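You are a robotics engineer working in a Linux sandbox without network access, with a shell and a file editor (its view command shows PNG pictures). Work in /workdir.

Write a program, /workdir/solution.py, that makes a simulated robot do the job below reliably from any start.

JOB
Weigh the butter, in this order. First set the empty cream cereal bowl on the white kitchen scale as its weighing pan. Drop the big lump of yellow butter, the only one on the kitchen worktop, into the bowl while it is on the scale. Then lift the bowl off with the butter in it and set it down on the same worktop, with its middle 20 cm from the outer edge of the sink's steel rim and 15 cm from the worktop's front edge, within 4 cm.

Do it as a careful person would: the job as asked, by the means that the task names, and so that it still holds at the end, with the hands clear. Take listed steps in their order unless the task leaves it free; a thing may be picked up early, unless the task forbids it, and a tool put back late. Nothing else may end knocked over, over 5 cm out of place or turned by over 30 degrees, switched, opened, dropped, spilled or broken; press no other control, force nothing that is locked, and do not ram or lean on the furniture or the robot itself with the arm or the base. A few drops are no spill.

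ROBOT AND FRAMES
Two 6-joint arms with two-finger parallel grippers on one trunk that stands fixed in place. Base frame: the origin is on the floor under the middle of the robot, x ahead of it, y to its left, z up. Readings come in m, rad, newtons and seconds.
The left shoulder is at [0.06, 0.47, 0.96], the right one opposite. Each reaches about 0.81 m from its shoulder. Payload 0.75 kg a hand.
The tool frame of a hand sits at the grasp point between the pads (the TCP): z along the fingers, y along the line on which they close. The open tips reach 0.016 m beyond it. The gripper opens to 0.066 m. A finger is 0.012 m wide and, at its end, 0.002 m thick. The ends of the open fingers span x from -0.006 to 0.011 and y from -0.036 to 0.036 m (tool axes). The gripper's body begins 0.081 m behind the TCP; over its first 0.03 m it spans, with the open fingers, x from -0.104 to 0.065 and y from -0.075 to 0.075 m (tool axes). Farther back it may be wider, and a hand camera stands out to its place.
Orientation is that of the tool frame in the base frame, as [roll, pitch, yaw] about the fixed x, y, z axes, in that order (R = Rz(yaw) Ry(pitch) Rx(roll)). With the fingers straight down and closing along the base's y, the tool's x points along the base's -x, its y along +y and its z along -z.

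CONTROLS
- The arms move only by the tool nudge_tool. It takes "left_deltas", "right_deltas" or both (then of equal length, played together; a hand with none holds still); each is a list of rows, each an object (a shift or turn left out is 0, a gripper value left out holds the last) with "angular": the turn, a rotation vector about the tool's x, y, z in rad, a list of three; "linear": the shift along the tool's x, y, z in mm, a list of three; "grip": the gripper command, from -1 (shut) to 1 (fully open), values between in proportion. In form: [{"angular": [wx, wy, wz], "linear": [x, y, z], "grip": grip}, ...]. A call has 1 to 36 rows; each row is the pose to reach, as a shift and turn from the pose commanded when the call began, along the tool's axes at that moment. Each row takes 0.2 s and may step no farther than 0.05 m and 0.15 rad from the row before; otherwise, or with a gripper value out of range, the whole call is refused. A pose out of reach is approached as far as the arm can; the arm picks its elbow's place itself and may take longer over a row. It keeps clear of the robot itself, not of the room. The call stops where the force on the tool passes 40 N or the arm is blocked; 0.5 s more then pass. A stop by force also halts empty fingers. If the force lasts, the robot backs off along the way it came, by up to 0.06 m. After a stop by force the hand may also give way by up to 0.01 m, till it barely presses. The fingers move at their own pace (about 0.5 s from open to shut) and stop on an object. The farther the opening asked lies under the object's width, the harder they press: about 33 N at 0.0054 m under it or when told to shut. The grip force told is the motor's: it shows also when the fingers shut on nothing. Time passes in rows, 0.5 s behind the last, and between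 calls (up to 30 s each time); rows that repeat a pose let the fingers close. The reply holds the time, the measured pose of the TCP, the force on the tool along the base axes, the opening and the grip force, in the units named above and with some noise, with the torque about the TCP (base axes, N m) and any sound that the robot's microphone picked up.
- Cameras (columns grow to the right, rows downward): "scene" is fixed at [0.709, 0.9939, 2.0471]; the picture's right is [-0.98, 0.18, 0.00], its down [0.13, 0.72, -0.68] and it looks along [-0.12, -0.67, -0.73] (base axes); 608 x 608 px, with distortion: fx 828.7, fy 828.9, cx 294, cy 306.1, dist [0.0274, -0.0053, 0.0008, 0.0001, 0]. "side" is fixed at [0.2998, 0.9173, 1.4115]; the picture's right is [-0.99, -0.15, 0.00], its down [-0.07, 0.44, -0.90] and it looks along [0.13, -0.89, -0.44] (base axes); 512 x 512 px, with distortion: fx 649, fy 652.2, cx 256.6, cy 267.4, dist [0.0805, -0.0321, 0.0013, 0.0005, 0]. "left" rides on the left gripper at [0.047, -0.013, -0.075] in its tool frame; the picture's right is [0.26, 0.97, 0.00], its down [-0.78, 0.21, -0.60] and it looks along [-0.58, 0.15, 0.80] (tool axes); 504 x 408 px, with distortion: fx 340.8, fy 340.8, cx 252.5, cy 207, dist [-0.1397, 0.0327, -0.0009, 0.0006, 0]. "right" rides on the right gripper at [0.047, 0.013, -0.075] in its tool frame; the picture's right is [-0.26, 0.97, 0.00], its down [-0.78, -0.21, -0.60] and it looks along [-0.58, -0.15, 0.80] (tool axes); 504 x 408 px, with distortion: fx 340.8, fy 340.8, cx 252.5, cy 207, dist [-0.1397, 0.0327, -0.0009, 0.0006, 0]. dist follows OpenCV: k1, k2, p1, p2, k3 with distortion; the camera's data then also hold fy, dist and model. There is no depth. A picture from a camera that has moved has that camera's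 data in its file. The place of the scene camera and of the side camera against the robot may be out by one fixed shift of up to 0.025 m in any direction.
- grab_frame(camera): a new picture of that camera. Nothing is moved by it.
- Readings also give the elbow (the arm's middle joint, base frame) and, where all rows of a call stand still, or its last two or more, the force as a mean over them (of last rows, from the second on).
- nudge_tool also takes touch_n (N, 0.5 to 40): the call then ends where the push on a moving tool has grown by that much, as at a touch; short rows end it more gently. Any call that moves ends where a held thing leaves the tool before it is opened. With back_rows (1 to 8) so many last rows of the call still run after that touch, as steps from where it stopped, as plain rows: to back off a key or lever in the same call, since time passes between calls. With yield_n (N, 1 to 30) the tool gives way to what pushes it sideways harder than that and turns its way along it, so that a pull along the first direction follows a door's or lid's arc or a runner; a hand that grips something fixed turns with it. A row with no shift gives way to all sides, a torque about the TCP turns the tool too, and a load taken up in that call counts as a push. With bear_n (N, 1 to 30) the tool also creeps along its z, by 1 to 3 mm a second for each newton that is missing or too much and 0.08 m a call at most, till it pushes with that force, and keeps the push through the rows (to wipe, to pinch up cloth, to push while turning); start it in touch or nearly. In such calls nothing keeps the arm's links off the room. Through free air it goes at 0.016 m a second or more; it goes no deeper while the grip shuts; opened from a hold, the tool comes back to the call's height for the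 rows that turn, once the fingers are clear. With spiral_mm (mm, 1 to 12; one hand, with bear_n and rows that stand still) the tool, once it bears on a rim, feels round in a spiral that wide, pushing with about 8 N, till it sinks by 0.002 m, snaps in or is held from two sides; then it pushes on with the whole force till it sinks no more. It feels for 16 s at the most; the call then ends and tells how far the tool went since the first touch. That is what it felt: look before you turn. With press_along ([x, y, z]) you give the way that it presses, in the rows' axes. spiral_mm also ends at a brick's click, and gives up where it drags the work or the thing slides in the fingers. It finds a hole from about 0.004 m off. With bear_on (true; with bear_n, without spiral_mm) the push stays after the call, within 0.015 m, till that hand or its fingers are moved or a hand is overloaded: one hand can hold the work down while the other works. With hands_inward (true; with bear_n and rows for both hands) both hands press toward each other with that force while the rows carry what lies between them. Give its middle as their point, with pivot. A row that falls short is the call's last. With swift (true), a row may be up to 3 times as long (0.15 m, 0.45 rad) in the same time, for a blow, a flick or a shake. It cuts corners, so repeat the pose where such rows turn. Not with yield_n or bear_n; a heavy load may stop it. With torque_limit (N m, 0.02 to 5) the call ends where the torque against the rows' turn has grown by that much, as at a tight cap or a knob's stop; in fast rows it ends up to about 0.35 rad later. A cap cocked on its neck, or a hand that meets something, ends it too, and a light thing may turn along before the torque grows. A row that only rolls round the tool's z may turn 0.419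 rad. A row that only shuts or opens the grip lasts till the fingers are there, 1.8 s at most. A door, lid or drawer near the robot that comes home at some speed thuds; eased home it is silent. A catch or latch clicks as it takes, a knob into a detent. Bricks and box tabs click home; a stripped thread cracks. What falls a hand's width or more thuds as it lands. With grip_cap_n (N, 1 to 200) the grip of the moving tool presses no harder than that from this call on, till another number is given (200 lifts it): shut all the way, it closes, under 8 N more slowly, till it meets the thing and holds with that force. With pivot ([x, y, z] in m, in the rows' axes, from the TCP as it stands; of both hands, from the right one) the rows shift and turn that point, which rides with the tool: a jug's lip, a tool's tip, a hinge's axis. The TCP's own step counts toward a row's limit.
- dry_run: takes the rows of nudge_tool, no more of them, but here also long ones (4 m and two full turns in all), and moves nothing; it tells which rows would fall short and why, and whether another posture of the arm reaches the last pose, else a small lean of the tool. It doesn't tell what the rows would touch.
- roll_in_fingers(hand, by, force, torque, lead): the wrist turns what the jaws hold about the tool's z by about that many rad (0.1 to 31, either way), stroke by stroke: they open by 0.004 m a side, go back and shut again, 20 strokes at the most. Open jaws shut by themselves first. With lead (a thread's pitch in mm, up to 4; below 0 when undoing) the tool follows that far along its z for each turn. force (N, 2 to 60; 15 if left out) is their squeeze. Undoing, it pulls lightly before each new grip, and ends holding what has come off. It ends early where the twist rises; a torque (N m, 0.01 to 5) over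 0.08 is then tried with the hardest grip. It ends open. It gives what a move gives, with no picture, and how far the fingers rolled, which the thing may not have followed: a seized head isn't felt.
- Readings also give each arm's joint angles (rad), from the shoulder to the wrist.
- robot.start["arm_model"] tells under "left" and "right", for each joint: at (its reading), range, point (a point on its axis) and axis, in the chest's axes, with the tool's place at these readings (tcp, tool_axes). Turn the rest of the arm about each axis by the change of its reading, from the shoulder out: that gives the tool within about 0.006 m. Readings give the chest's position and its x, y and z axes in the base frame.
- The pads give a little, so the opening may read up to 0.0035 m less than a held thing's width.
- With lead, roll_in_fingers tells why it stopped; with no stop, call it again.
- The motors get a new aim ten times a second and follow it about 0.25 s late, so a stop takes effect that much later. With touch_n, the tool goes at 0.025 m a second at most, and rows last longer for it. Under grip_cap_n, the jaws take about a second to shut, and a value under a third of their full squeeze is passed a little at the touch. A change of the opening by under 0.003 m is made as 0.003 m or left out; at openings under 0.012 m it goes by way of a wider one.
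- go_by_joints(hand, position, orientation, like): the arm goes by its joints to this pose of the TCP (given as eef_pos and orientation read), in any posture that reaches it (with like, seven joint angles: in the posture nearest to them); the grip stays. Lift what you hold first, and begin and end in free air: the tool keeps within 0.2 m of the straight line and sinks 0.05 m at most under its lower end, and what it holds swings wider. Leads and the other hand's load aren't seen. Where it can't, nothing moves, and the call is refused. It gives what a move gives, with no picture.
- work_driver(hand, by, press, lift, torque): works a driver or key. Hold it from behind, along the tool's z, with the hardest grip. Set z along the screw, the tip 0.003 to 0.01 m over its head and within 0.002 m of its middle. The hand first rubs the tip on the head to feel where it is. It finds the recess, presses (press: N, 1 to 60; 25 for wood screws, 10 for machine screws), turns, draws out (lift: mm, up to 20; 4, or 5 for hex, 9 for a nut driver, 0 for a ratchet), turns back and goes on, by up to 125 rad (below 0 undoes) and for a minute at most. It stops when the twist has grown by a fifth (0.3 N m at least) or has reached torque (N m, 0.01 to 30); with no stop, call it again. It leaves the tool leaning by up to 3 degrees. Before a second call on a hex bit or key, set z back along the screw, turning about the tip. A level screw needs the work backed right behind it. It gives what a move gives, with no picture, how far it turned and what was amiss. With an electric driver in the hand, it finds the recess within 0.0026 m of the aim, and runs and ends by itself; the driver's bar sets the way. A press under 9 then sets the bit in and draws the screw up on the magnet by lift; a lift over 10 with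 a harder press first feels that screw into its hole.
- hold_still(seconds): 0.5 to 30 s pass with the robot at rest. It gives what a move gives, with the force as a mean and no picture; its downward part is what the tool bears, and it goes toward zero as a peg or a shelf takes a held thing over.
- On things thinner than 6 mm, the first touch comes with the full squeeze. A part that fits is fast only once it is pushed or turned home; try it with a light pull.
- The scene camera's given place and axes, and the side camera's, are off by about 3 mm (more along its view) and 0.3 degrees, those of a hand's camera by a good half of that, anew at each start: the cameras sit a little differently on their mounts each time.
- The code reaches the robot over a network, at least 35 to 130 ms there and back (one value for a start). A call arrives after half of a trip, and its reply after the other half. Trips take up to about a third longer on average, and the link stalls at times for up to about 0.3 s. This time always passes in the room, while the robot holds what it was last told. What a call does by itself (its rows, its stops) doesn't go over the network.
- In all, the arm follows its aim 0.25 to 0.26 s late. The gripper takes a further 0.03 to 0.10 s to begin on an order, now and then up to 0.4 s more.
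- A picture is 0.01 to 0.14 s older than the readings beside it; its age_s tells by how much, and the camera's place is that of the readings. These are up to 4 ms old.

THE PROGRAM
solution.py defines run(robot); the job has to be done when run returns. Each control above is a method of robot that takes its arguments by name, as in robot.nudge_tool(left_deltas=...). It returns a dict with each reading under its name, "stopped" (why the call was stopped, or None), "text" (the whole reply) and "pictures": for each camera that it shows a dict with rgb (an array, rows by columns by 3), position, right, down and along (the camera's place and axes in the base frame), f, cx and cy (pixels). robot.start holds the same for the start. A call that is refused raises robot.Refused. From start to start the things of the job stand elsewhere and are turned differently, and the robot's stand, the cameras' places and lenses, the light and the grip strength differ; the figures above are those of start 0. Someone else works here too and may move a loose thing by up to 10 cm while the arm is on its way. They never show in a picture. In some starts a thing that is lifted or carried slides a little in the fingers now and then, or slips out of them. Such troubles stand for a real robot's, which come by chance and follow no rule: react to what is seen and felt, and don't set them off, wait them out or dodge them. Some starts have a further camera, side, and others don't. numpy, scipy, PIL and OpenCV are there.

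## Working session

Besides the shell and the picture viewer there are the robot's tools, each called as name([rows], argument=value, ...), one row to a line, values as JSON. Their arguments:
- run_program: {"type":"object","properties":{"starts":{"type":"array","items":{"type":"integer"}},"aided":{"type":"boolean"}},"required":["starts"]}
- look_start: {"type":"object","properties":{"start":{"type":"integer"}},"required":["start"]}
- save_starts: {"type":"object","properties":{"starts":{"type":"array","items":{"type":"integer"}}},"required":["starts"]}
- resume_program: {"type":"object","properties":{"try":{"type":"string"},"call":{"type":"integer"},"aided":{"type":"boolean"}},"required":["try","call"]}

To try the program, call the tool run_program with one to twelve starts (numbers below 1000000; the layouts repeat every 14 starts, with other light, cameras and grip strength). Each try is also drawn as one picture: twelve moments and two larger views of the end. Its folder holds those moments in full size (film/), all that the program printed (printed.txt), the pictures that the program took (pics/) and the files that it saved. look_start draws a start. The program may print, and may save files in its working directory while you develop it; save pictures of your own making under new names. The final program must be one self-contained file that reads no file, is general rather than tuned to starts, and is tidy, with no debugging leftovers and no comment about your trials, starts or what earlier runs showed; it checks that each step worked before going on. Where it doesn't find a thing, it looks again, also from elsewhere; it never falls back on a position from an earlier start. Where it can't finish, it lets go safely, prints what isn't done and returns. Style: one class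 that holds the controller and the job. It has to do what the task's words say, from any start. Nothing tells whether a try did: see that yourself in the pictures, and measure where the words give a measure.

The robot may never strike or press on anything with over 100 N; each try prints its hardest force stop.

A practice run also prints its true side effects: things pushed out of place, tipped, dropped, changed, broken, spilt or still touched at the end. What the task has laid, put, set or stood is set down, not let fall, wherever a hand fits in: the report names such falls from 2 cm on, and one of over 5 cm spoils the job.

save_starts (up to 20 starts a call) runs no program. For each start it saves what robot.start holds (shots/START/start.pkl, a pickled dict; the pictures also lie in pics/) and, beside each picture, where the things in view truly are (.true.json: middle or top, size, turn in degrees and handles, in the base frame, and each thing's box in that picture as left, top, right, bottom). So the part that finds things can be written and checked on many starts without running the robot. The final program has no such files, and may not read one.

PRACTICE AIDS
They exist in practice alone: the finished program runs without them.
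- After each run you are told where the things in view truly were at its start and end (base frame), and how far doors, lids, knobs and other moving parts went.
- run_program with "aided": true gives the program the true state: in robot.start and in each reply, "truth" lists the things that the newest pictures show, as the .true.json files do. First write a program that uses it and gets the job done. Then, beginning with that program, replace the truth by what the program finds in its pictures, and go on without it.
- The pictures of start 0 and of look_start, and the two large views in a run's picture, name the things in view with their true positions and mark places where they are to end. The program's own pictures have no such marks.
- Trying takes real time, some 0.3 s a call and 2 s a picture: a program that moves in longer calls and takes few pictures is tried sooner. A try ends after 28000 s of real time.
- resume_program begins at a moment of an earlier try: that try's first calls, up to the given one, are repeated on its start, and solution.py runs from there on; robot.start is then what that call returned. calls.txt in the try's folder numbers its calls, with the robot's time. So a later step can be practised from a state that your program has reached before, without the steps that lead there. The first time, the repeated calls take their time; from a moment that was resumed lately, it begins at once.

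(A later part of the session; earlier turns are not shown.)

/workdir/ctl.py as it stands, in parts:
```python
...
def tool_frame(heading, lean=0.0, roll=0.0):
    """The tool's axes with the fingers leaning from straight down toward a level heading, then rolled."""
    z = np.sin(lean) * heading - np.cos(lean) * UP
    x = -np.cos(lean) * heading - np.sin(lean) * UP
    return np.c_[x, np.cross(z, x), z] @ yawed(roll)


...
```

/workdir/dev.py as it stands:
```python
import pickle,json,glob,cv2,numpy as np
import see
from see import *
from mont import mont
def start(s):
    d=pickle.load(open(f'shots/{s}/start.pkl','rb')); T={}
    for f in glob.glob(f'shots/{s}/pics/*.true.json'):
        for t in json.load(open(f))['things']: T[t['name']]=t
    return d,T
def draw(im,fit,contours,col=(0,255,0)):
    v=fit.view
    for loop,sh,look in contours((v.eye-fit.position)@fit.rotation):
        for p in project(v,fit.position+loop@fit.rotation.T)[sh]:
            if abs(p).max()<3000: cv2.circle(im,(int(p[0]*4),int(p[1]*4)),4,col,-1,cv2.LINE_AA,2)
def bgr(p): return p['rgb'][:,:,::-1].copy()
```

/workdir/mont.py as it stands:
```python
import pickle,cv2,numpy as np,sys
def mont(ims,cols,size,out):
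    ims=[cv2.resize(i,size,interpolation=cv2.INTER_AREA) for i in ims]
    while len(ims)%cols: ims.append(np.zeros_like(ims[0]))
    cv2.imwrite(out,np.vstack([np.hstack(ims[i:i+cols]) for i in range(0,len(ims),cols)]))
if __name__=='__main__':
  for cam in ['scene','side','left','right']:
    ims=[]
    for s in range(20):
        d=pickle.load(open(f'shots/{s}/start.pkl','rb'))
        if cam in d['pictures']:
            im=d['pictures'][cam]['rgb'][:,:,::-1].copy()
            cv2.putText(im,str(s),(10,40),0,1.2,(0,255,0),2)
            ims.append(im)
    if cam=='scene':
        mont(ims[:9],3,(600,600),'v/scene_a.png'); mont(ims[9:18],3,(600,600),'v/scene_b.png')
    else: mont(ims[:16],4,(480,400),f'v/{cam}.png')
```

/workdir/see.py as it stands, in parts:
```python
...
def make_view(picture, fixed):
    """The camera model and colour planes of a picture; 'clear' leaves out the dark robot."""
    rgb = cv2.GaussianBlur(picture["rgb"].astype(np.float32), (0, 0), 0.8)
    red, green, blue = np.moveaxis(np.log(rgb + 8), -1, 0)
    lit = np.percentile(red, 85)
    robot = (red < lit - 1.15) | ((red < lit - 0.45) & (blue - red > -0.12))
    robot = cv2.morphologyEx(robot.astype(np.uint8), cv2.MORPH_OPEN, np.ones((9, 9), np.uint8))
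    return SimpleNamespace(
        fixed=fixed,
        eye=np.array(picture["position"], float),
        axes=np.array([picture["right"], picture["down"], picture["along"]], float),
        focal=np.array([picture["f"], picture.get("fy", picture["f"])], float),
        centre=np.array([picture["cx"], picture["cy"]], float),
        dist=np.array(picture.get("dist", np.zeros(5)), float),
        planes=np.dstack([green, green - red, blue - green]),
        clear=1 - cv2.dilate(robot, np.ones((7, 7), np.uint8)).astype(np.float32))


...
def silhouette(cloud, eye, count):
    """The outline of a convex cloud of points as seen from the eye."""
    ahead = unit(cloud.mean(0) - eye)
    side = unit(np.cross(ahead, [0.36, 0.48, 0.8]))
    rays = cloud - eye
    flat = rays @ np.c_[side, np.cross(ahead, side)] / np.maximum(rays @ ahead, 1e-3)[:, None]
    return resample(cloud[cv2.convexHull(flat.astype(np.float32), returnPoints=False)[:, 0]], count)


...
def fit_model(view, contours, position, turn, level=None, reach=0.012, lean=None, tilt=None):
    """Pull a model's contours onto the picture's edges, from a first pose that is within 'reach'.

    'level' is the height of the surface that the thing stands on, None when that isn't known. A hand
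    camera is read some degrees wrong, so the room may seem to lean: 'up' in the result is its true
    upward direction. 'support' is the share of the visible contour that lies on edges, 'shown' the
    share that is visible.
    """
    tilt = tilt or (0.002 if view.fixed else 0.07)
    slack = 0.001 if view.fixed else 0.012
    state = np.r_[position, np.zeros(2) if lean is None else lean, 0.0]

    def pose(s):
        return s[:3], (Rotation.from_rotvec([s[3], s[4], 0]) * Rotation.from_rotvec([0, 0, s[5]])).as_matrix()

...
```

View /workdir/v/a.png

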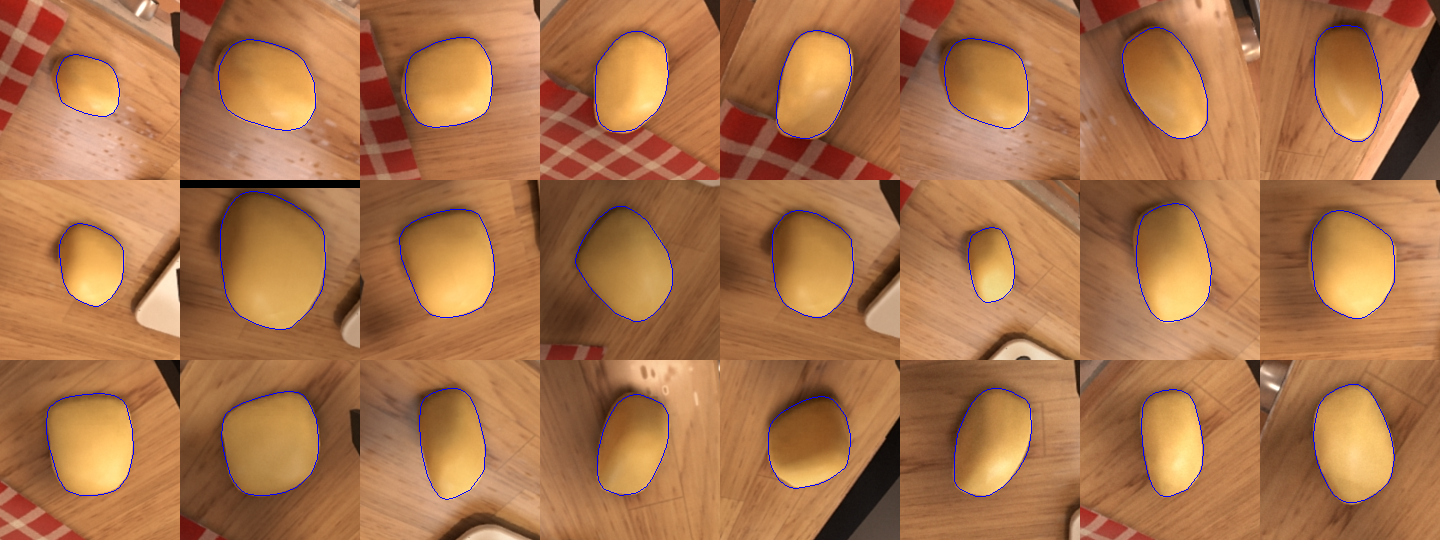

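```bash
cd /workdir; cat > solution.py <<'E'
"""Weigh the butter: bowl onto the scale, butter into the bowl, bowl onto its place on the worktop.

Things are found by fitting their known outlines to the pictures. The fixed cameras give the first,
rough places. Each grasp is then guided by the hand's own camera, which shares the errors of the
arm's readings and so tells truly where a thing is against the fingers. Units are metres and radians.
"""
import itertools
from types import SimpleNamespace

import cv2
import numpy as np
from scipy.spatial.transform import Rotation

AHEAD, LEFT, UP = np.eye(3)
LEVEL = np.array([1.0, 1.0, 0.0])

# The place asked for the bowl, and how near it has to stand to its places.
FROM_SINK, FROM_FRONT = 0.20, 0.15
GOAL_TOLERANCE, PAN_TOLERANCE = 0.022, 0.028

# The things. Each model has its origin in the middle of its underside.
WORKTOP_Z = 0.91
BOWL_RADIUS, BOWL_HEIGHT, BOWL_FOOT = 0.0745, 0.068, 0.034
BOWL_RING = (0.033, 0.012)  # radius and height of the groove round its floor
BOWL_WALL = ((0.036, 0.007), (0.050, 0.017), (0.060, 0.028), (0.067, 0.040), (0.0715, 0.052), (0.0745, 0.066))
SCALE_LENGTH, SCALE_WIDTH, SCALE_HEIGHT, SCALE_CORNER = 0.22, 0.17, 0.018, 0.018
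PAN_OFFSET = 0.018  # from the scale's middle, away from its display
BUTTER_LAYERS = (  # height, half thickness, half width, sideways shift
    (0.000, 0.0170, 0.0250, 0.001), (0.012, 0.0185, 0.0270, 0.001), (0.024, 0.0183, 0.0260, 0.001),
    (0.036, 0.0164, 0.0235, 0.000), (0.046, 0.0134, 0.0205, -0.002), (0.053, 0.0085, 0.0155, -0.005),
    (0.057, 0.0050, 0.0095, -0.005))

# The pinch on the bowl's wall: its distance from the bowl's axis, its height, and the wall's slope there.
PINCH_RADIUS, PINCH_HEIGHT, PINCH_LEAN = 0.067, 0.045, np.radians(26)
BOWL_SQUEEZE, BUTTER_SQUEEZE = 200, 5  # newtons; butter dents easily

# The arms.
HANDS = ("left", "right")
BOWL_HAND = "left"
UPPER_ARM, FOREARM, HAND_LENGTH = 0.306, 0.3, 0.2
PLANNED_STRETCH, FULL_STRETCH, WRIST_BEND = 0.59, 0.602, 2.1
FULL_OPENING = 0.066
CLEAR_Z = WORKTOP_Z + 0.25
GRIPPER_HULL = np.array([(x, y, -0.081) for x in (-0.104, -0.05, 0, 0.065) for y in (-0.075, 0, 0.075)]
                        + [(0, side * y, z) for side in (-1, 1) for y, z in ((0.05, -0.025), (0.07, -0.055))]
                        + [(0.05, 0, -0.065)])

# The part of the room that is searched, as a plan with square cells.
CELL = 0.003
PLAN = np.stack(np.meshgrid(np.arange(0.15, 1.05, CELL), np.arange(-0.75, 0.75, CELL), [0], indexing="ij"), -1)[:, :, 0]

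# Weights on the colour planes, which are log green, log green/red and log blue/green.
ANY_COLOUR = np.array([1.0, 2.5, 2.0], np.float32)
PALE = np.array([0.7, 1.0, 1.0], np.float32)
YELLOW = np.array([0.0, 1.0, -0.8], np.float32)


# ---------------------------------------------------------------- geometry

def unit(vectors):
    return vectors / np.maximum(np.linalg.norm(vectors, axis=-1, keepdims=True), 1e-12)


def apart(a, b):
    """The distance between two points as seen from above."""
    return np.linalg.norm((a - b) * LEVEL, axis=-1)


def at_height(point, z):
    return point * LEVEL + z * UP


def turned(rotation_vector):
    return Rotation.from_rotvec(rotation_vector).as_matrix()


def yaw_of(rotation):
    return np.arctan2(rotation[1, 0], rotation[0, 0])


def tool_frame(heading, lean=0.0, roll=0.0):
    """The tool's axes with the fingers leaning from straight down toward a level heading, then rolled."""
    z = np.sin(lean) * heading - np.cos(lean) * UP
    x = -np.cos(lean) * heading - np.sin(lean) * UP
    return np.c_[x, np.cross(z, x), z] @ turned(roll * UP)


def circle(radius, z, count=72):
    angle = np.linspace(0, 2 * np.pi, count, endpoint=False)
    return np.c_[radius * np.cos(angle), radius * np.sin(angle), np.full(count, z)]


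def resample(loop, count):
    loop = np.vstack([loop, loop[:1]])
    way = np.r_[0, np.cumsum(np.linalg.norm(np.diff(loop, axis=0), axis=1))]
    stations = np.linspace(0, way[-1], count, endpoint=False)
    return np.stack([np.interp(stations, way, axis) for axis in loop.T], -1)


def silhouette(cloud, eye, count):
    """The outline of a convex cloud of points as seen from the eye."""
    ahead = unit(cloud.mean(0) - eye)
    side = unit(np.cross(ahead, np.eye(3)[np.abs(ahead).argmin()]))
    rays = cloud - eye
    flat = rays @ np.c_[side, np.cross(ahead, side)] / np.maximum(rays @ ahead, 1e-3)[:, None]
    return resample(cloud[cv2.convexHull(flat.astype(np.float32), returnPoints=False)[:, 0]], count)


# ---------------------------------------------------------------- models of the things

def scale_outline():
    arcs = circle(SCALE_CORNER, SCALE_HEIGHT - 0.001, 32) @ turned(np.pi / 32 * UP)
    return resample(arcs + np.sign(arcs) * [SCALE_LENGTH / 2 - SCALE_CORNER, SCALE_WIDTH / 2 - SCALE_CORNER, 0], 120)


def butter_cloud():
    ring = circle(1, 0, 28)
    ring = np.sign(ring) * np.abs(ring) ** 0.8
    return np.vstack([ring * [thick, wide, 0] + [shift, 0, z] for z, thick, wide, shift in BUTTER_LAYERS])


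BOWL_CLOUD = np.vstack([circle(radius, z, 48) for radius, z in BOWL_WALL])
BOWL_RIM = circle(BOWL_RADIUS, BOWL_HEIGHT - 0.0015)
SCALE_OUTLINE = scale_outline()
BUTTER_CLOUD = butter_cloud()


def bowl_contours(eye):
    """The bowl's lines as seen from the eye, each as (closed loop, which of its points show, look)."""
    wall = silhouette(BOWL_CLOUD, eye, 72)
    ring = circle(*BOWL_RING, 36)
    at_rim = ring + (eye - ring) * (BOWL_HEIGHT - BOWL_RING[1]) / max(eye[2] - BOWL_RING[1], 1e-3)
    return [(BOWL_RIM, np.ones(len(BOWL_RIM), bool), "edge"),
            (wall, wall[:, 2] < BOWL_HEIGHT - 0.012, "edge"),
            (ring, apart(at_rim, 0) < BOWL_RADIUS - 0.008, "groove")]


def scale_contours(eye):
    return [(SCALE_OUTLINE, np.ones(len(SCALE_OUTLINE), bool), "pale")]


def butter_contours(cloud):
    return lambda eye: [(silhouette(cloud, eye, 60), np.ones(60, bool), "yellow")]


# ---------------------------------------------------------------- pictures

def make_view(picture, fixed):
    """The camera model and colour planes of a picture; 'clear' is 0 where the dark robot is in the way."""
    rgb = cv2.GaussianBlur(picture["rgb"].astype(np.float32), (0, 0), 0.8)
    red, green, blue = np.moveaxis(np.log(rgb + 8), -1, 0)
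    lit = np.percentile(red, 85)
    robot = (red < lit - 1.15) | ((red < lit - 0.45) & (blue - red > -0.12))
    robot = cv2.morphologyEx(robot.astype(np.uint8), cv2.MORPH_OPEN, np.ones((9, 9), np.uint8))
    planes = np.dstack([green, green - red, blue - green])
    return SimpleNamespace(
        fixed=fixed,
        eye=np.array(picture["position"], float),
        axes=np.array([picture["right"], picture["down"], picture["along"]], float),
        focal=np.array([picture["f"], picture.get("fy", picture["f"])], float),
        centre=np.array([picture["cx"], picture["cy"]], float),
        dist=np.array(picture.get("dist", np.zeros(5)), float),
        planes=planes,
        usual_yellow=np.median((planes @ YELLOW)[red >= lit - 0.6]),
        clear=1 - cv2.dilate(robot, np.ones((7, 7), np.uint8)).astype(np.float32))


def project(view, points):
    """The pixels of points of the base frame; what is far out of view lands far off the picture."""
    local = (points - view.eye) @ view.axes.T
    x, y = np.moveaxis(local[..., :2] / np.maximum(local[..., 2:], 1e-3), -1, 0)
    k1, k2, p1, p2, k3 = view.dist
    r2 = np.minimum(x * x + y * y, 1.6)
    gain = 1 + r2 * (k1 + r2 * (k2 + r2 * k3)) + 2 * np.clip(p1 * y + p2 * x, -0.01, 0.01)
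    return np.stack([x * gain + p2 * r2, y * gain + p1 * r2], -1) * view.focal + view.centre


def sample(image, pixels, border=cv2.BORDER_REPLICATE):
    """An image's values at a list or a table of pixels."""
    table = np.clip(pixels, -9999, 9999).astype(np.float32).reshape(len(pixels), -1, 2)
    values = cv2.remap(image, table, None, cv2.INTER_LINEAR, borderMode=border)
    return values.reshape(pixels.shape[:-1] + image.shape[2:])


def is_clear(view, pixels):
    return sample(view.clear, pixels, cv2.BORDER_CONSTANT) > 0.99


def without(view, cloud):
    """The view with the part hidden by a convex thing left out."""
    hull = cv2.convexHull(np.clip(project(view, cloud), -9999, 9999).astype(np.int32))
    clear = cv2.polylines(cv2.fillConvexPoly(view.clear.copy(), hull, 0), [hull], True, 0, 5)
    return SimpleNamespace(**{**vars(view), "clear": clear})


def levelled(fit, yaw=None):
    """The fit's view and place after the camera is turned so that the thing stands level, at a known yaw."""
    view = fit.view
    mend = turned(-fit.lean)
    if yaw is not None:
        mend = turned(((yaw - yaw_of(mend @ fit.rotation) + np.pi / 2) % np.pi - np.pi / 2) * UP) @ mend
    place = view.eye + mend @ (fit.position - view.eye)
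    sunk = (place[2] - fit.level) * UP
    return SimpleNamespace(**{**vars(view), "eye": view.eye - sunk, "axes": view.axes @ mend.T}), place - sunk


def plan_view(view, z):
    """The picture redrawn from above for things at the height z: colour planes, and where they are known."""
    pixels = project(view, PLAN + z * UP)
    blur = CELL / 3 * view.focal[0] / max(view.eye[2] - z, 0.1)
    return sample(cv2.GaussianBlur(view.planes, (0, 0), blur), pixels), is_clear(view, pixels).astype(np.float32)


def peaks(score, count, spacing, near, within):
    """The best cells of a plan that lie within a distance of 'near' (anywhere, if that is None)."""
    score = score.copy() if near is None else score * (apart(PLAN, near) < within)
    cells = []
    while len(cells) < count and score.max() > 0:
        cells.append(np.unravel_index(score.argmax(), score.shape))
        score[apart(PLAN, PLAN[cells[-1]]) < spacing] = 0
    return cells


def outline_matches(view, z, outlines):
    """For each level outline, how well the edges in the plan follow it round every cell."""
    planes, known = plan_view(view, z)
    dx, dy = np.gradient(planes * ANY_COLOUR, axis=(0, 1))
    weight = cv2.erode(known, np.ones((3, 3), np.uint8)) / ((dx * dx + dy * dy).sum(-1) + 0.05 ** 2)
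    fields = [cv2.GaussianBlur(field.sum(-1) * weight, (0, 0), 0.7 if view.fixed else 1.3)
              for field in (dx * dx - dy * dy, 2 * dx * dy)]
    scores = np.zeros(known.shape + (len(outlines),))
    for index, outline in enumerate(outlines):
        along = np.roll(outline, -1, 0) - np.roll(outline, 1, 0)
        twice_normal = 2 * np.arctan2(-along[:, 0], along[:, 1])
        cells = np.round(outline[:, :2] / CELL).astype(int)
        half = np.abs(cells).max()
        for field, part in zip(fields, (np.cos(twice_normal), np.sin(twice_normal))):
            kernel = np.zeros((2 * half + 1, 2 * half + 1), np.float32)
            np.add.at(kernel, tuple((cells + half).T), part / len(outline))
            scores[..., index] += cv2.filter2D(field, -1, kernel, borderType=cv2.BORDER_CONSTANT)
    return scores


def edge_strength(view, profiles, look):
    """How much each place of colour profiles, taken outward across a contour, has that contour's look."""
    def drop(values):
        return np.roll(values, 2, 1) - np.roll(values, -2, 1)

    if look == "groove":
        light = profiles[..., 0]
        return 6 * (np.minimum(np.roll(light, 3, 1), np.roll(light, -3, 1)) - light)
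    if look == "yellow":
        return 2.5 * drop(np.clip(profiles @ YELLOW - view.usual_yellow, -0.02, 0.3))
    if look == "pale":
        return drop(profiles @ PALE)
    step = drop(profiles)
    return np.linalg.norm(step * ANY_COLOUR, axis=-1) * np.where(step[..., 0] + 2 * step[..., 1] > -0.05, 1, 0.5)


def match_contour(view, points, look, window):
    """Seek edges across a closed contour. Gives for each point whether it is in view, and a row of
    its normal, the edge's pixel, that pixel's spread, the window in pixels and the edge's worth."""
    pixels = project(view, points)
    normals = unit(np.roll(pixels, -1, 0) - np.roll(pixels, 1, 0))[:, ::-1] * [1, -1]
    normals *= np.sign(((pixels - pixels.mean(0)) * normals).sum())
    per_metre = view.focal[0] / np.maximum(np.linalg.norm(points - view.eye, axis=1), 0.04)[:, None]
    pace, width = np.maximum(0.0004 * per_metre, 0.7), np.maximum(window * per_metre, 1.2)
    half = int(1.5 * (width / pace).max()) + 4
    offsets = np.arange(-half, half + 1) * pace
    places = pixels[:, None] + offsets[..., None] * normals[:, None]
    clear = is_clear(view, places)
    strength = edge_strength(view, sample(view.planes, places), look) * clear
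    crest = (strength >= np.roll(strength, 1, 1)) & (strength >= np.roll(strength, -1, 1))
    worth = np.tanh(strength / 0.25) * np.exp(-0.5 * (offsets / width) ** 2) * crest
    worth[:, :3] = worth[:, -3:] = 0
    best = np.arange(len(points)), worth.argmax(1)
    return clear[:, half], np.c_[normals, places[best], np.maximum(0.0012 * per_metre, 0.7), width, worth[best]]


def fit_model(view, contours, position, yaw, level, reach=0.01, lean=np.zeros(3), give=1.0):
    """Pull a model's contours onto the picture's edges, from a first pose that is within 'reach'.

    The thing stands on a surface at the height 'level', the less surely the greater 'give' is. A hand
    camera is read some degrees wrong, so the thing may seem to lean. In the result, 'shown' is the
    share of the contours that is in view and 'support' tells how well that share lies on edges.
    """
    tilt, slack = (0.002, 0.001) if view.fixed else (0.07 * give, 0.012 * give)
    state = np.r_[position, lean[:2], yaw]

    def pose(s):
        return s[:3], turned([s[3], s[4], 0]) @ turned(s[5] * UP)

    def misfit(s):
        origin, rotation = pose(s)
        across = ((project(view, origin + points @ rotation.T) - targets) * normals).sum(1)
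        height = rotation[:, 2] @ (view.eye - origin) - (view.eye[2] - level)
        return np.r_[across / spread, s[3:5] / tilt, height / slack, (s - state) / [0.03, 0.03, 0.03, 0.3, 0.3, 0.5]]

    for window in np.r_[np.geomspace(reach, 0.002, 7), 0.002, 0.0015]:
        origin, rotation = pose(state)
        rows, total = [], 0
        for loop, shows, look in contours((view.eye - origin) @ rotation):
            in_view, matches = match_contour(view, origin + loop @ rotation.T, look, window)
            rows.append(np.c_[loop, matches][shows & in_view])
            total += shows.sum()
        rows = np.vstack(rows)
        if len(rows) < 10:
            return None
        points, normals, targets, (spread, width, worth) = rows[:, :3], rows[:, 3:5], rows[:, 5:7], rows[:, 7:].T
        trial = state.copy()
        for _ in range(3):
            residual = misfit(trial)
            slope = np.stack([misfit(trial + step) - residual for step in np.eye(6) * 1e-5], -1) / 1e-5
            weight = np.ones(len(residual))
            weight[:len(rows)] = 0.3 * worth / (1 + (2 * residual[:len(rows)] * spread / width) ** 2)
            trial -= np.linalg.solve(slope.T @ (slope * weight[:, None]), slope.T @ (weight * residual))
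        state = trial
    origin, rotation = pose(state)
    return SimpleNamespace(view=view, position=origin, rotation=rotation, lean=np.r_[state[3:5], 0], level=level,
                           support=worth.mean(), shown=len(rows) / total)


def placed(fit, points):
    return fit.position + points @ fit.rotation.T


def colours(fit, points):
    """The colours at those points of a fitted model that are in view."""
    pixels = project(fit.view, placed(fit, points))
    return sample(fit.view.planes, pixels)[is_clear(fit.view, pixels)]


def contrast(fit, inner, outer):
    inside, outside = colours(fit, inner), colours(fit, outer)
    return np.median(inside, 0) - np.median(outside, 0) if min(len(inside), len(outside)) >= 5 else np.zeros(3)


def best_fit(fits, support, shown, looks_right):
    good = [fit for fit in fits if fit and fit.support > support and fit.shown > shown and looks_right(fit)]
    return max(good, key=lambda fit: fit.support * fit.shown ** 0.3, default=None)


# ---------------------------------------------------------------- finding the things

def find_bowl(view, level_at, near=None, within=np.inf):
    """The bowl; level_at(point) is the height of the surface there."""
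    def looks_right(fit):
        light, green, _ = contrast(fit, BOWL_RIM * [0.85, 0.85, 1], BOWL_RIM * [1.3, 1.3, 1])
        return light > -0.35 and green > -0.03 and np.median(colours(fit, BOWL_RIM) @ YELLOW) > view.usual_yellow - 0.12

    rim_z = (WORKTOP_Z if near is None else level_at(near)) + BOWL_HEIGHT
    sizes = [1.0] if view.fixed else [0.86, 0.93, 1.0, 1.07, 1.15]
    scores = outline_matches(view, rim_z, [circle(BOWL_RADIUS * size, 0, 160) for size in sizes])
    guesses = [] if near is None else [near]
    for cell in peaks(scores.max(-1), 7, 0.012, near, within):
        rim = view.eye + (PLAN[cell] + rim_z * UP - view.eye) / sizes[scores[cell].argmax()]
        guesses.append(rim - BOWL_HEIGHT * UP)
    fits = [fit_model(view, bowl_contours, guess, 0, level_at(guess), 0.008) for guess in guesses]
    return best_fit(fits, 0.55, 0.35, looks_right)


def find_scale(view, near=None, within=np.inf):
    """The scale, with its x axis pointing away from the display."""
    def looks_right(fit):
        return contrast(fit, SCALE_OUTLINE * [0.9, 0.88, 1], SCALE_OUTLINE * [1.25, 1.3, 1]) @ PALE > 0.2

    yaws = np.radians(np.arange(0, 180, 6))
    outline = resample(SCALE_OUTLINE, 260)
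    scores = outline_matches(view, WORKTOP_Z + SCALE_HEIGHT, [outline @ turned(-yaw * UP) for yaw in yaws])
    fit = best_fit([fit_model(view, scale_contours, PLAN[cell] + WORKTOP_Z * UP, yaws[scores[cell].argmax()],
                              WORKTOP_Z, 0.015) for cell in peaks(scores.max(-1), 6, 0.015, near, within)],
                   0.62, 0.45, looks_right)
    if fit:
        end = np.array([(x, y, SCALE_HEIGHT) for x in np.linspace(0.076, 0.096, 5) for y in np.linspace(-0.06, 0.06, 25)])
        marks = [np.std(light[:, 0]) if len(light) else 0 for light in (colours(fit, end), colours(fit, end * [-1, 1, 1]))]
        if marks[0] > marks[1]:
            fit.rotation = fit.rotation @ turned(np.pi * UP)
    return fit


def yellow_spots(view, z, near=None, within=np.inf):
    """Places at the height z that are clearly yellower than their surroundings, over the butter's size."""
    planes, known = plan_view(view, z)
    yellow = np.maximum(planes @ YELLOW - view.usual_yellow, 0)
    radius = np.hypot(*np.mgrid[-20:21, -20:21]) * CELL
    means = []
    for part, least in ((radius < 0.016, 0.5), ((radius > 0.042) & (radius < 0.06), 0.15)):
        kernel = (part / part.sum()).astype(np.float32)
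        share = cv2.filter2D(known, -1, kernel)
        means.append(np.where(share > least, cv2.filter2D(yellow * known, -1, kernel) / np.maximum(share, least), np.nan))
    score = np.nan_to_num(means[0] - means[1])
    return [PLAN[cell] + z * UP for cell in peaks(score * (score > 0.1), 2, 0.05, near, within)]


def find_butter(view, level_at, near=None, within=np.inf):
    """The butter, standing or else lying on a side; 'cloud' in the result is its shape as it rests."""
    def looks_right(fit):
        outline = silhouette(fit.cloud, (view.eye - fit.position) @ fit.rotation, 60)
        middle = outline.mean(0)
        return contrast(fit, middle + 0.6 * (outline - middle), middle + 1.4 * (outline - middle)) @ YELLOW > 0.1

    spots = yellow_spots(view, (WORKTOP_Z if near is None else level_at(near)) + 0.027, near, within)
    fits = []
    for tipped in (0, np.pi / 2, -np.pi / 2):
        cloud = BUTTER_CLOUD @ turned(tipped * LEFT)
        cloud -= at_height((cloud.min(0) + cloud.max(0)) / 2, cloud[:, 2].min())
        for spot, yaw in itertools.product(spots, np.radians(np.arange(0, 360, 40))):
            level = level_at(spot)
            fit = fit_model(view, butter_contours(cloud), at_height(spot, level), yaw, level, 0.012)
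            if fit:
                fit.cloud, fit.support = cloud, fit.support - 0.06 * bool(tipped)
                fits.append(fit)
        if best_fit(fits, 0.72, 0.8, looks_right):
            break
    return best_fit(fits, 0.42, 0.55, looks_right)


def first_line(view, origin, outward, distances, span, darker):
    """The first long straight edge on the worktop that is met going outward: (unit normal, offset) or None."""
    normals = [turned(angle * UP) @ outward for angle in np.radians(np.arange(-7, 7.1, 1))]
    distances, span = np.arange(*distances, 0.002), np.arange(*span, 0.003)
    strength = np.zeros((len(normals), len(distances)))
    for row, normal in zip(strength, normals):
        pixels = project(view, origin + distances[:, None, None] * normal + span[:, None] * np.cross(UP, normal))
        planes = sample(view.planes, pixels) * ANY_COLOUR
        in_picture = sample(np.ones_like(view.clear), pixels, cv2.BORDER_CONSTANT) > 0.99
        known = np.roll(is_clear(view, pixels), 5, 0) & np.roll(in_picture, -3, 0)
        step = cv2.blur(np.roll(planes, 2, 0) - np.roll(planes, -2, 0), (9, 1))
        size = step[..., 0] if darker else np.linalg.norm(step, axis=-1)
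        for index in range(5, len(distances) - 3):
            if known[index].sum() >= 40:
                row[index] = np.percentile(size[index][known[index]], 35)
    met = np.flatnonzero(strength.max(0) > 0.16)
    if len(met) == 0:
        return None
    nearby = strength[:, met[0]:met[0] + 7]
    angle, index = np.unravel_index(nearby.argmax(), nearby.shape)
    return normals[angle], normals[angle] @ origin + distances[met[0] + index]


def find_goal(view, inside):
    """The bowl's place, measured from the front edge and the sink's rim; 'inside' is a point near it."""
    inside = at_height(inside, WORKTOP_Z)
    front = first_line(view, inside, -AHEAD, (0.06, 0.3), (-0.2, 0.3), darker=True)
    sink = first_line(view, inside, LEFT, (0.08, 0.35), (-0.3, 0.06), darker=False)
    if front is None or sink is None:
        return None
    return np.linalg.solve([front[0], sink[0], UP], [front[1] - FROM_FRONT, sink[1] - FROM_SINK, WORKTOP_Z])
E
cp solution.py see.py
cat > t7.py <<'E'
from dev import *
import time,sys
np.set_printoptions(precision=2,suppress=True,linewidth=200)
V=[]
for s in range(20):
    d,T=start(s)
    for c in ('scene','side'): V.append((f'{s} {c}',make_view(d['pictures'][c],True),T))
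for s in (1,2,4,6,9,15):
    L=pickle.load(open(f'runs/004_start{s}/log.pkl','rb'))
    for tag,c,r,st,T in L[3:5]: V.append((f'{s} {tag}',make_view(r['pictures'][c],False),T))
mm=lambda a:(a[:2]*1000).round().astype(int)
for name,v,T in V:
    t=time.time()
    p=np.array(T['kitchen scale pan']['top'])-[.018,0,.018]; G=p+[-.07,.2,0]
    f=find_scale(v); o=name
    if f is None: print(name,'no scale'); continue
    w,pl=levelled(f,0.); sh=pl-p
    o+=f' scale {mm(sh)} {f.support:.2f} yaw {np.degrees(yaw_of(f.rotation)):.0f}'
    g=find_goal(w,pl+[-.05,.2,0]); o+=f' goal {None if g is None else mm(g-G-sh)}'
    b=find_bowl(w,lambda p:.91); o+=' bowl '+('None' if b is None else f"{mm(b.position-T['cereal bowl']['centre']-sh)} {b.support:.2f}")
    b=find_butter(w,lambda p:.91); o+=' butter '+('None' if b is None else f"{mm(b.position-T['butter piece']['centre']-sh)} {b.support:.2f} h{b.cloud[:,2].max():.3f} {(np.degrees(yaw_of(b.rotation))-T['butter piece']['yaw']+90)%180-90:.0f}")
    print(o,f'{time.time()-t:.1f}s')
E
python3 t7.py
```

```text
0 scene scale [7 4] 0.92 yaw 0 goal [ 0 -2] bowl [ 0 -5] 0.82 butter [ 2 -3] 0.75 h0.057 2 1.2s
0 side scale [  9 -16] 0.72 yaw -0 goal [ 0 10] bowl [1 2] 0.75 butter [ 1 -2] 0.82 h0.057 6 1.3s
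1 scene scale [-20 -10] 0.90 yaw 0 goal [0 4] bowl [ 1 -2] 0.70 butter [-3  4] 0.79 h0.057 -2 1.3s
1 side scale [-7 -6] 0.63 yaw -0 goal [-2 -2] bowl [-1 -1] 0.74 butter [-1  1] 0.84 h0.057 -9 1.3s
2 scene scale [-9 17] 0.93 yaw -0 goal [ -2 -11] bowl [ 0 -2] 0.84 butter [ 3 -2] 0.73 h0.057 -14 1.3s
2 side scale [-12   9] 0.87 yaw 0 goal [-2 -5] bowl [ 1 -4] 0.81 butter [ 0 -4] 0.87 h0.057 -1 1.3s
3 scene scale [-1 10] 0.80 yaw -0 goal [-2  4] bowl [1 0] 0.73 butter [ 0 -1] 0.77 h0.057 -12 1.2s
3 side scale [ 0 22] 0.80 yaw 0 goal [ 0 -7] bowl [-1 -7] 0.85 butter [ 1 -4] 0.85 h0.057 -15 1.3s
4 scene scale [-10  21] 0.92 yaw 0 goal [-2  4] bowl [-1 -2] 0.69 butter [-1 -2] 0.73 h0.057 1 1.3s
4 side scale [-1 19] 0.75 yaw -0 goal [-10  -4] bowl [-4 -4] 0.68 butter [2 1] 0.87 h0.057 -3 1.3s
5 scene scale [11  4] 0.91 yaw -0 goal [-4  4] bowl [ 0 -2] 0.69 butter [ 4 -1] 0.73 h0.057 5 1.1s
5 side scale [14  3] 0.79 yaw -0 goal [-2  4] bowl [-1 -2] 0.76 butter [-1 -4] 0.79 h0.057 -1 1.0s
6 scene scale [12  4] 0.96 yaw -0 goal [-10   1] bowl [0 2] 0.78 butter [1 3] 0.77 h0.057 -1 1.0s
6 side scale [12  5] 0.72 yaw -0 goal None bowl [0 0] 0.66 butter [-2 -2] 0.72 h0.057 47 1.8s
7 scene scale [15 -3] 0.91 yaw -0 goal [-2  4] bowl [-1 -2] 0.71 butter [ 0 -7] 0.73 h0.057 9 1.2s
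7 side scale [-8  1] 0.75 yaw 1 goal [-4 -4] bowl [  3 -11] 0.76 butter [-1 -9] 0.90 h0.057 8 1.8s
8 scene scale [  9 -13] 0.74 yaw -0 goal [-2  4] bowl [0 2] 0.76 butter [-1 -1] 0.82 h0.057 -7 1.4s
8 side no scale
9 scene scale [  0 -18] 0.91 yaw -0 goal [-4  1] bowl [-2  0] 0.73 butter [1 2] 0.82 h0.057 -12 1.3s
9 side scale [-3 -7] 0.90 yaw -0 goal [-2 -8] bowl [-3 -6] 0.71 butter [1 4] 0.86 h0.057 -7 1.3s
10 scene scale [-4 23] 0.97 yaw 0 goal None bowl [1 3] 0.76 butter [1 4] 0.79 h0.057 -2 1.3s
10 side scale [21 30] 0.77 yaw 179 goal [ 0 -4] bowl [-7 -6] 0.71 butter [ 0 -1] 0.79 h0.057 11 1.3s
11 scene scale [11 11] 0.88 yaw -0 goal [-2  4] bowl [-1 -1] 0.66 butter [-1  0] 0.68 h0.057 -2 1.8s
11 side scale [11 24] 0.79 yaw -0 goal [-12  -7] bowl [-1 -7] 0.77 butter [ 1 -7] 0.84 h0.057 -6 1.3s
12 scene scale [ 0 11] 0.83 yaw 0 goal [-2  4] bowl [0 0] 0.70 butter [-1  3] 0.74 h0.057 -16 1.2s
12 side scale [-2 20] 0.72 yaw 0 goal [0 2] bowl [ 2 -6] 0.76 butter [ 0 -2] 0.76 h0.057 -24 1.3s
13 scene scale [2 6] 0.85 yaw 0 goal [-2  4] bowl [1 0] 0.73 butter [-1  0] 0.72 h0.057 -8 1.2s
13 side scale [11 24] 0.86 yaw 0 goal None bowl [-1 -5] 0.83 butter [0 0] 0.77 h0.057 -6 1.3s
14 scene scale [ 2 -7] 0.84 yaw 0 goal [0 0] bowl [ 1 -3] 0.80 butter [ 3 -5] 0.70 h0.057 2 1.9s
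14 side no scale
15 scene scale [22  3] 0.91 yaw -0 goal [0 6] bowl [ 1 -1] 0.67 butter [0 1] 0.81 h0.057 -11 1.2s
15 side scale [28  3] 0.65 yaw 179 goal [-6  0] bowl [-2  1] 0.61 butter [ 0 -4] 0.88 h0.057 -16 1.3s
16 scene scale [ 2 19] 0.94 yaw 0 goal [ 0 -6] bowl [-1 -3] 0.85 butter [ 1 -1] 0.74 h0.057 -8 1.3s
16 side scale [ 9 10] 0.81 yaw -0 goal [ -2 -89] bowl [-2 -1] 0.80 butter [0 1] 0.85 h0.057 -2 1.3s
17 scene scale [-17 -10] 0.91 yaw -0 goal [-2  4] bowl [0 0] 0.77 butter [ 3 -1] 0.70 h0.057 -6 1.9s
17 side scale [-36  -1] 0.87 yaw 0 goal [2 0] bowl [ 4 -7] 0.65 butter [2 2] 0.86 h0.057 -16 1.3s
18 scene scale [18  0] 0.95 yaw -0 goal [-2  4] bowl [1 0] 0.62 butter [ 0 -1] 0.70 h0.057 15 1.8s
18 side scale [21 13] 0.87 yaw 0 goal [ 0 -7] bowl [-1 -6] 0.83 butter [ 0 -1] 0.83 h0.057 -4 1.3s
19 scene scale [-11   3] 0.92 yaw 0 goal [-2  4] bowl [ 0 -2] 0.71 butter [ 0 -1] 0.74 h0.057 -4 1.3s
19 side scale [-16 -10] 0.80 yaw 0 goal [-2  2] bowl [0 3] 0.72 butter [-1  2] 0.87 h0.057 -17 1.3s
1 B scale [ 2 12] 0.96 yaw -1 goal [-2  2] bowl [-2 -2] 0.82 butter [ -1 -14] 0.80 h0.057 -24 1.4s
1 E scale [ 3 12] 0.92 yaw -1 goal [-4  2] bowl [-3 -1] 0.80 butter [ -4 -32] 0.83 h0.057 1 1.4s
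2 B scale [ 3 10] 0.96 yaw 1 goal [-2  0] bowl None butter [-1  2] 0.83 h0.057 -1 1.4s
2 E scale [3 9] 0.94 yaw 1 goal [-4  0] bowl None butter [ 1 -3] 0.82 h0.057 -2 1.4s
4 B scale [ 6 11] 0.95 yaw -4 goal [-2  0] bowl [-3 -3] 0.81 butter [ 1 -4] 0.80 h0.057 -7 1.4s
4 E scale [ 6 11] 0.94 yaw -4 goal [-4  0] bowl [-4 -1] 0.78 butter [ 0 -7] 0.81 h0.057 -8 1.4s
6 B scale [2 9] 0.76 yaw 3 goal [-2  2] bowl [-2  1] 0.76 butter [2 5] 0.79 h0.057 13 1.4s
6 E scale [0 6] 0.76 yaw 3 goal [-2  2] bowl [-1  2] 0.78 butter [ 3 17] 0.80 h0.057 40 1.4s
9 B scale [2 7] 0.96 yaw -0 goal [0 0] bowl None butter [  3 -30] 0.79 h0.057 -5 1.4s
9 E scale [3 7] 0.94 yaw -0 goal [-4  0] bowl None butter [ -1 -32] 0.83 h0.057 -8 1.4s
15 B scale [ 1 13] 0.95 yaw -1 goal [0 2] bowl None butter [  0 -32] 0.84 h0.057 -1 1.4s
15 E scale [ 1 13] 0.92 yaw -1 goal [-4  2] bowl [-2 -1] 0.74 butter [ -4 -33] 0.84 h0.057 -3 1.4s
```

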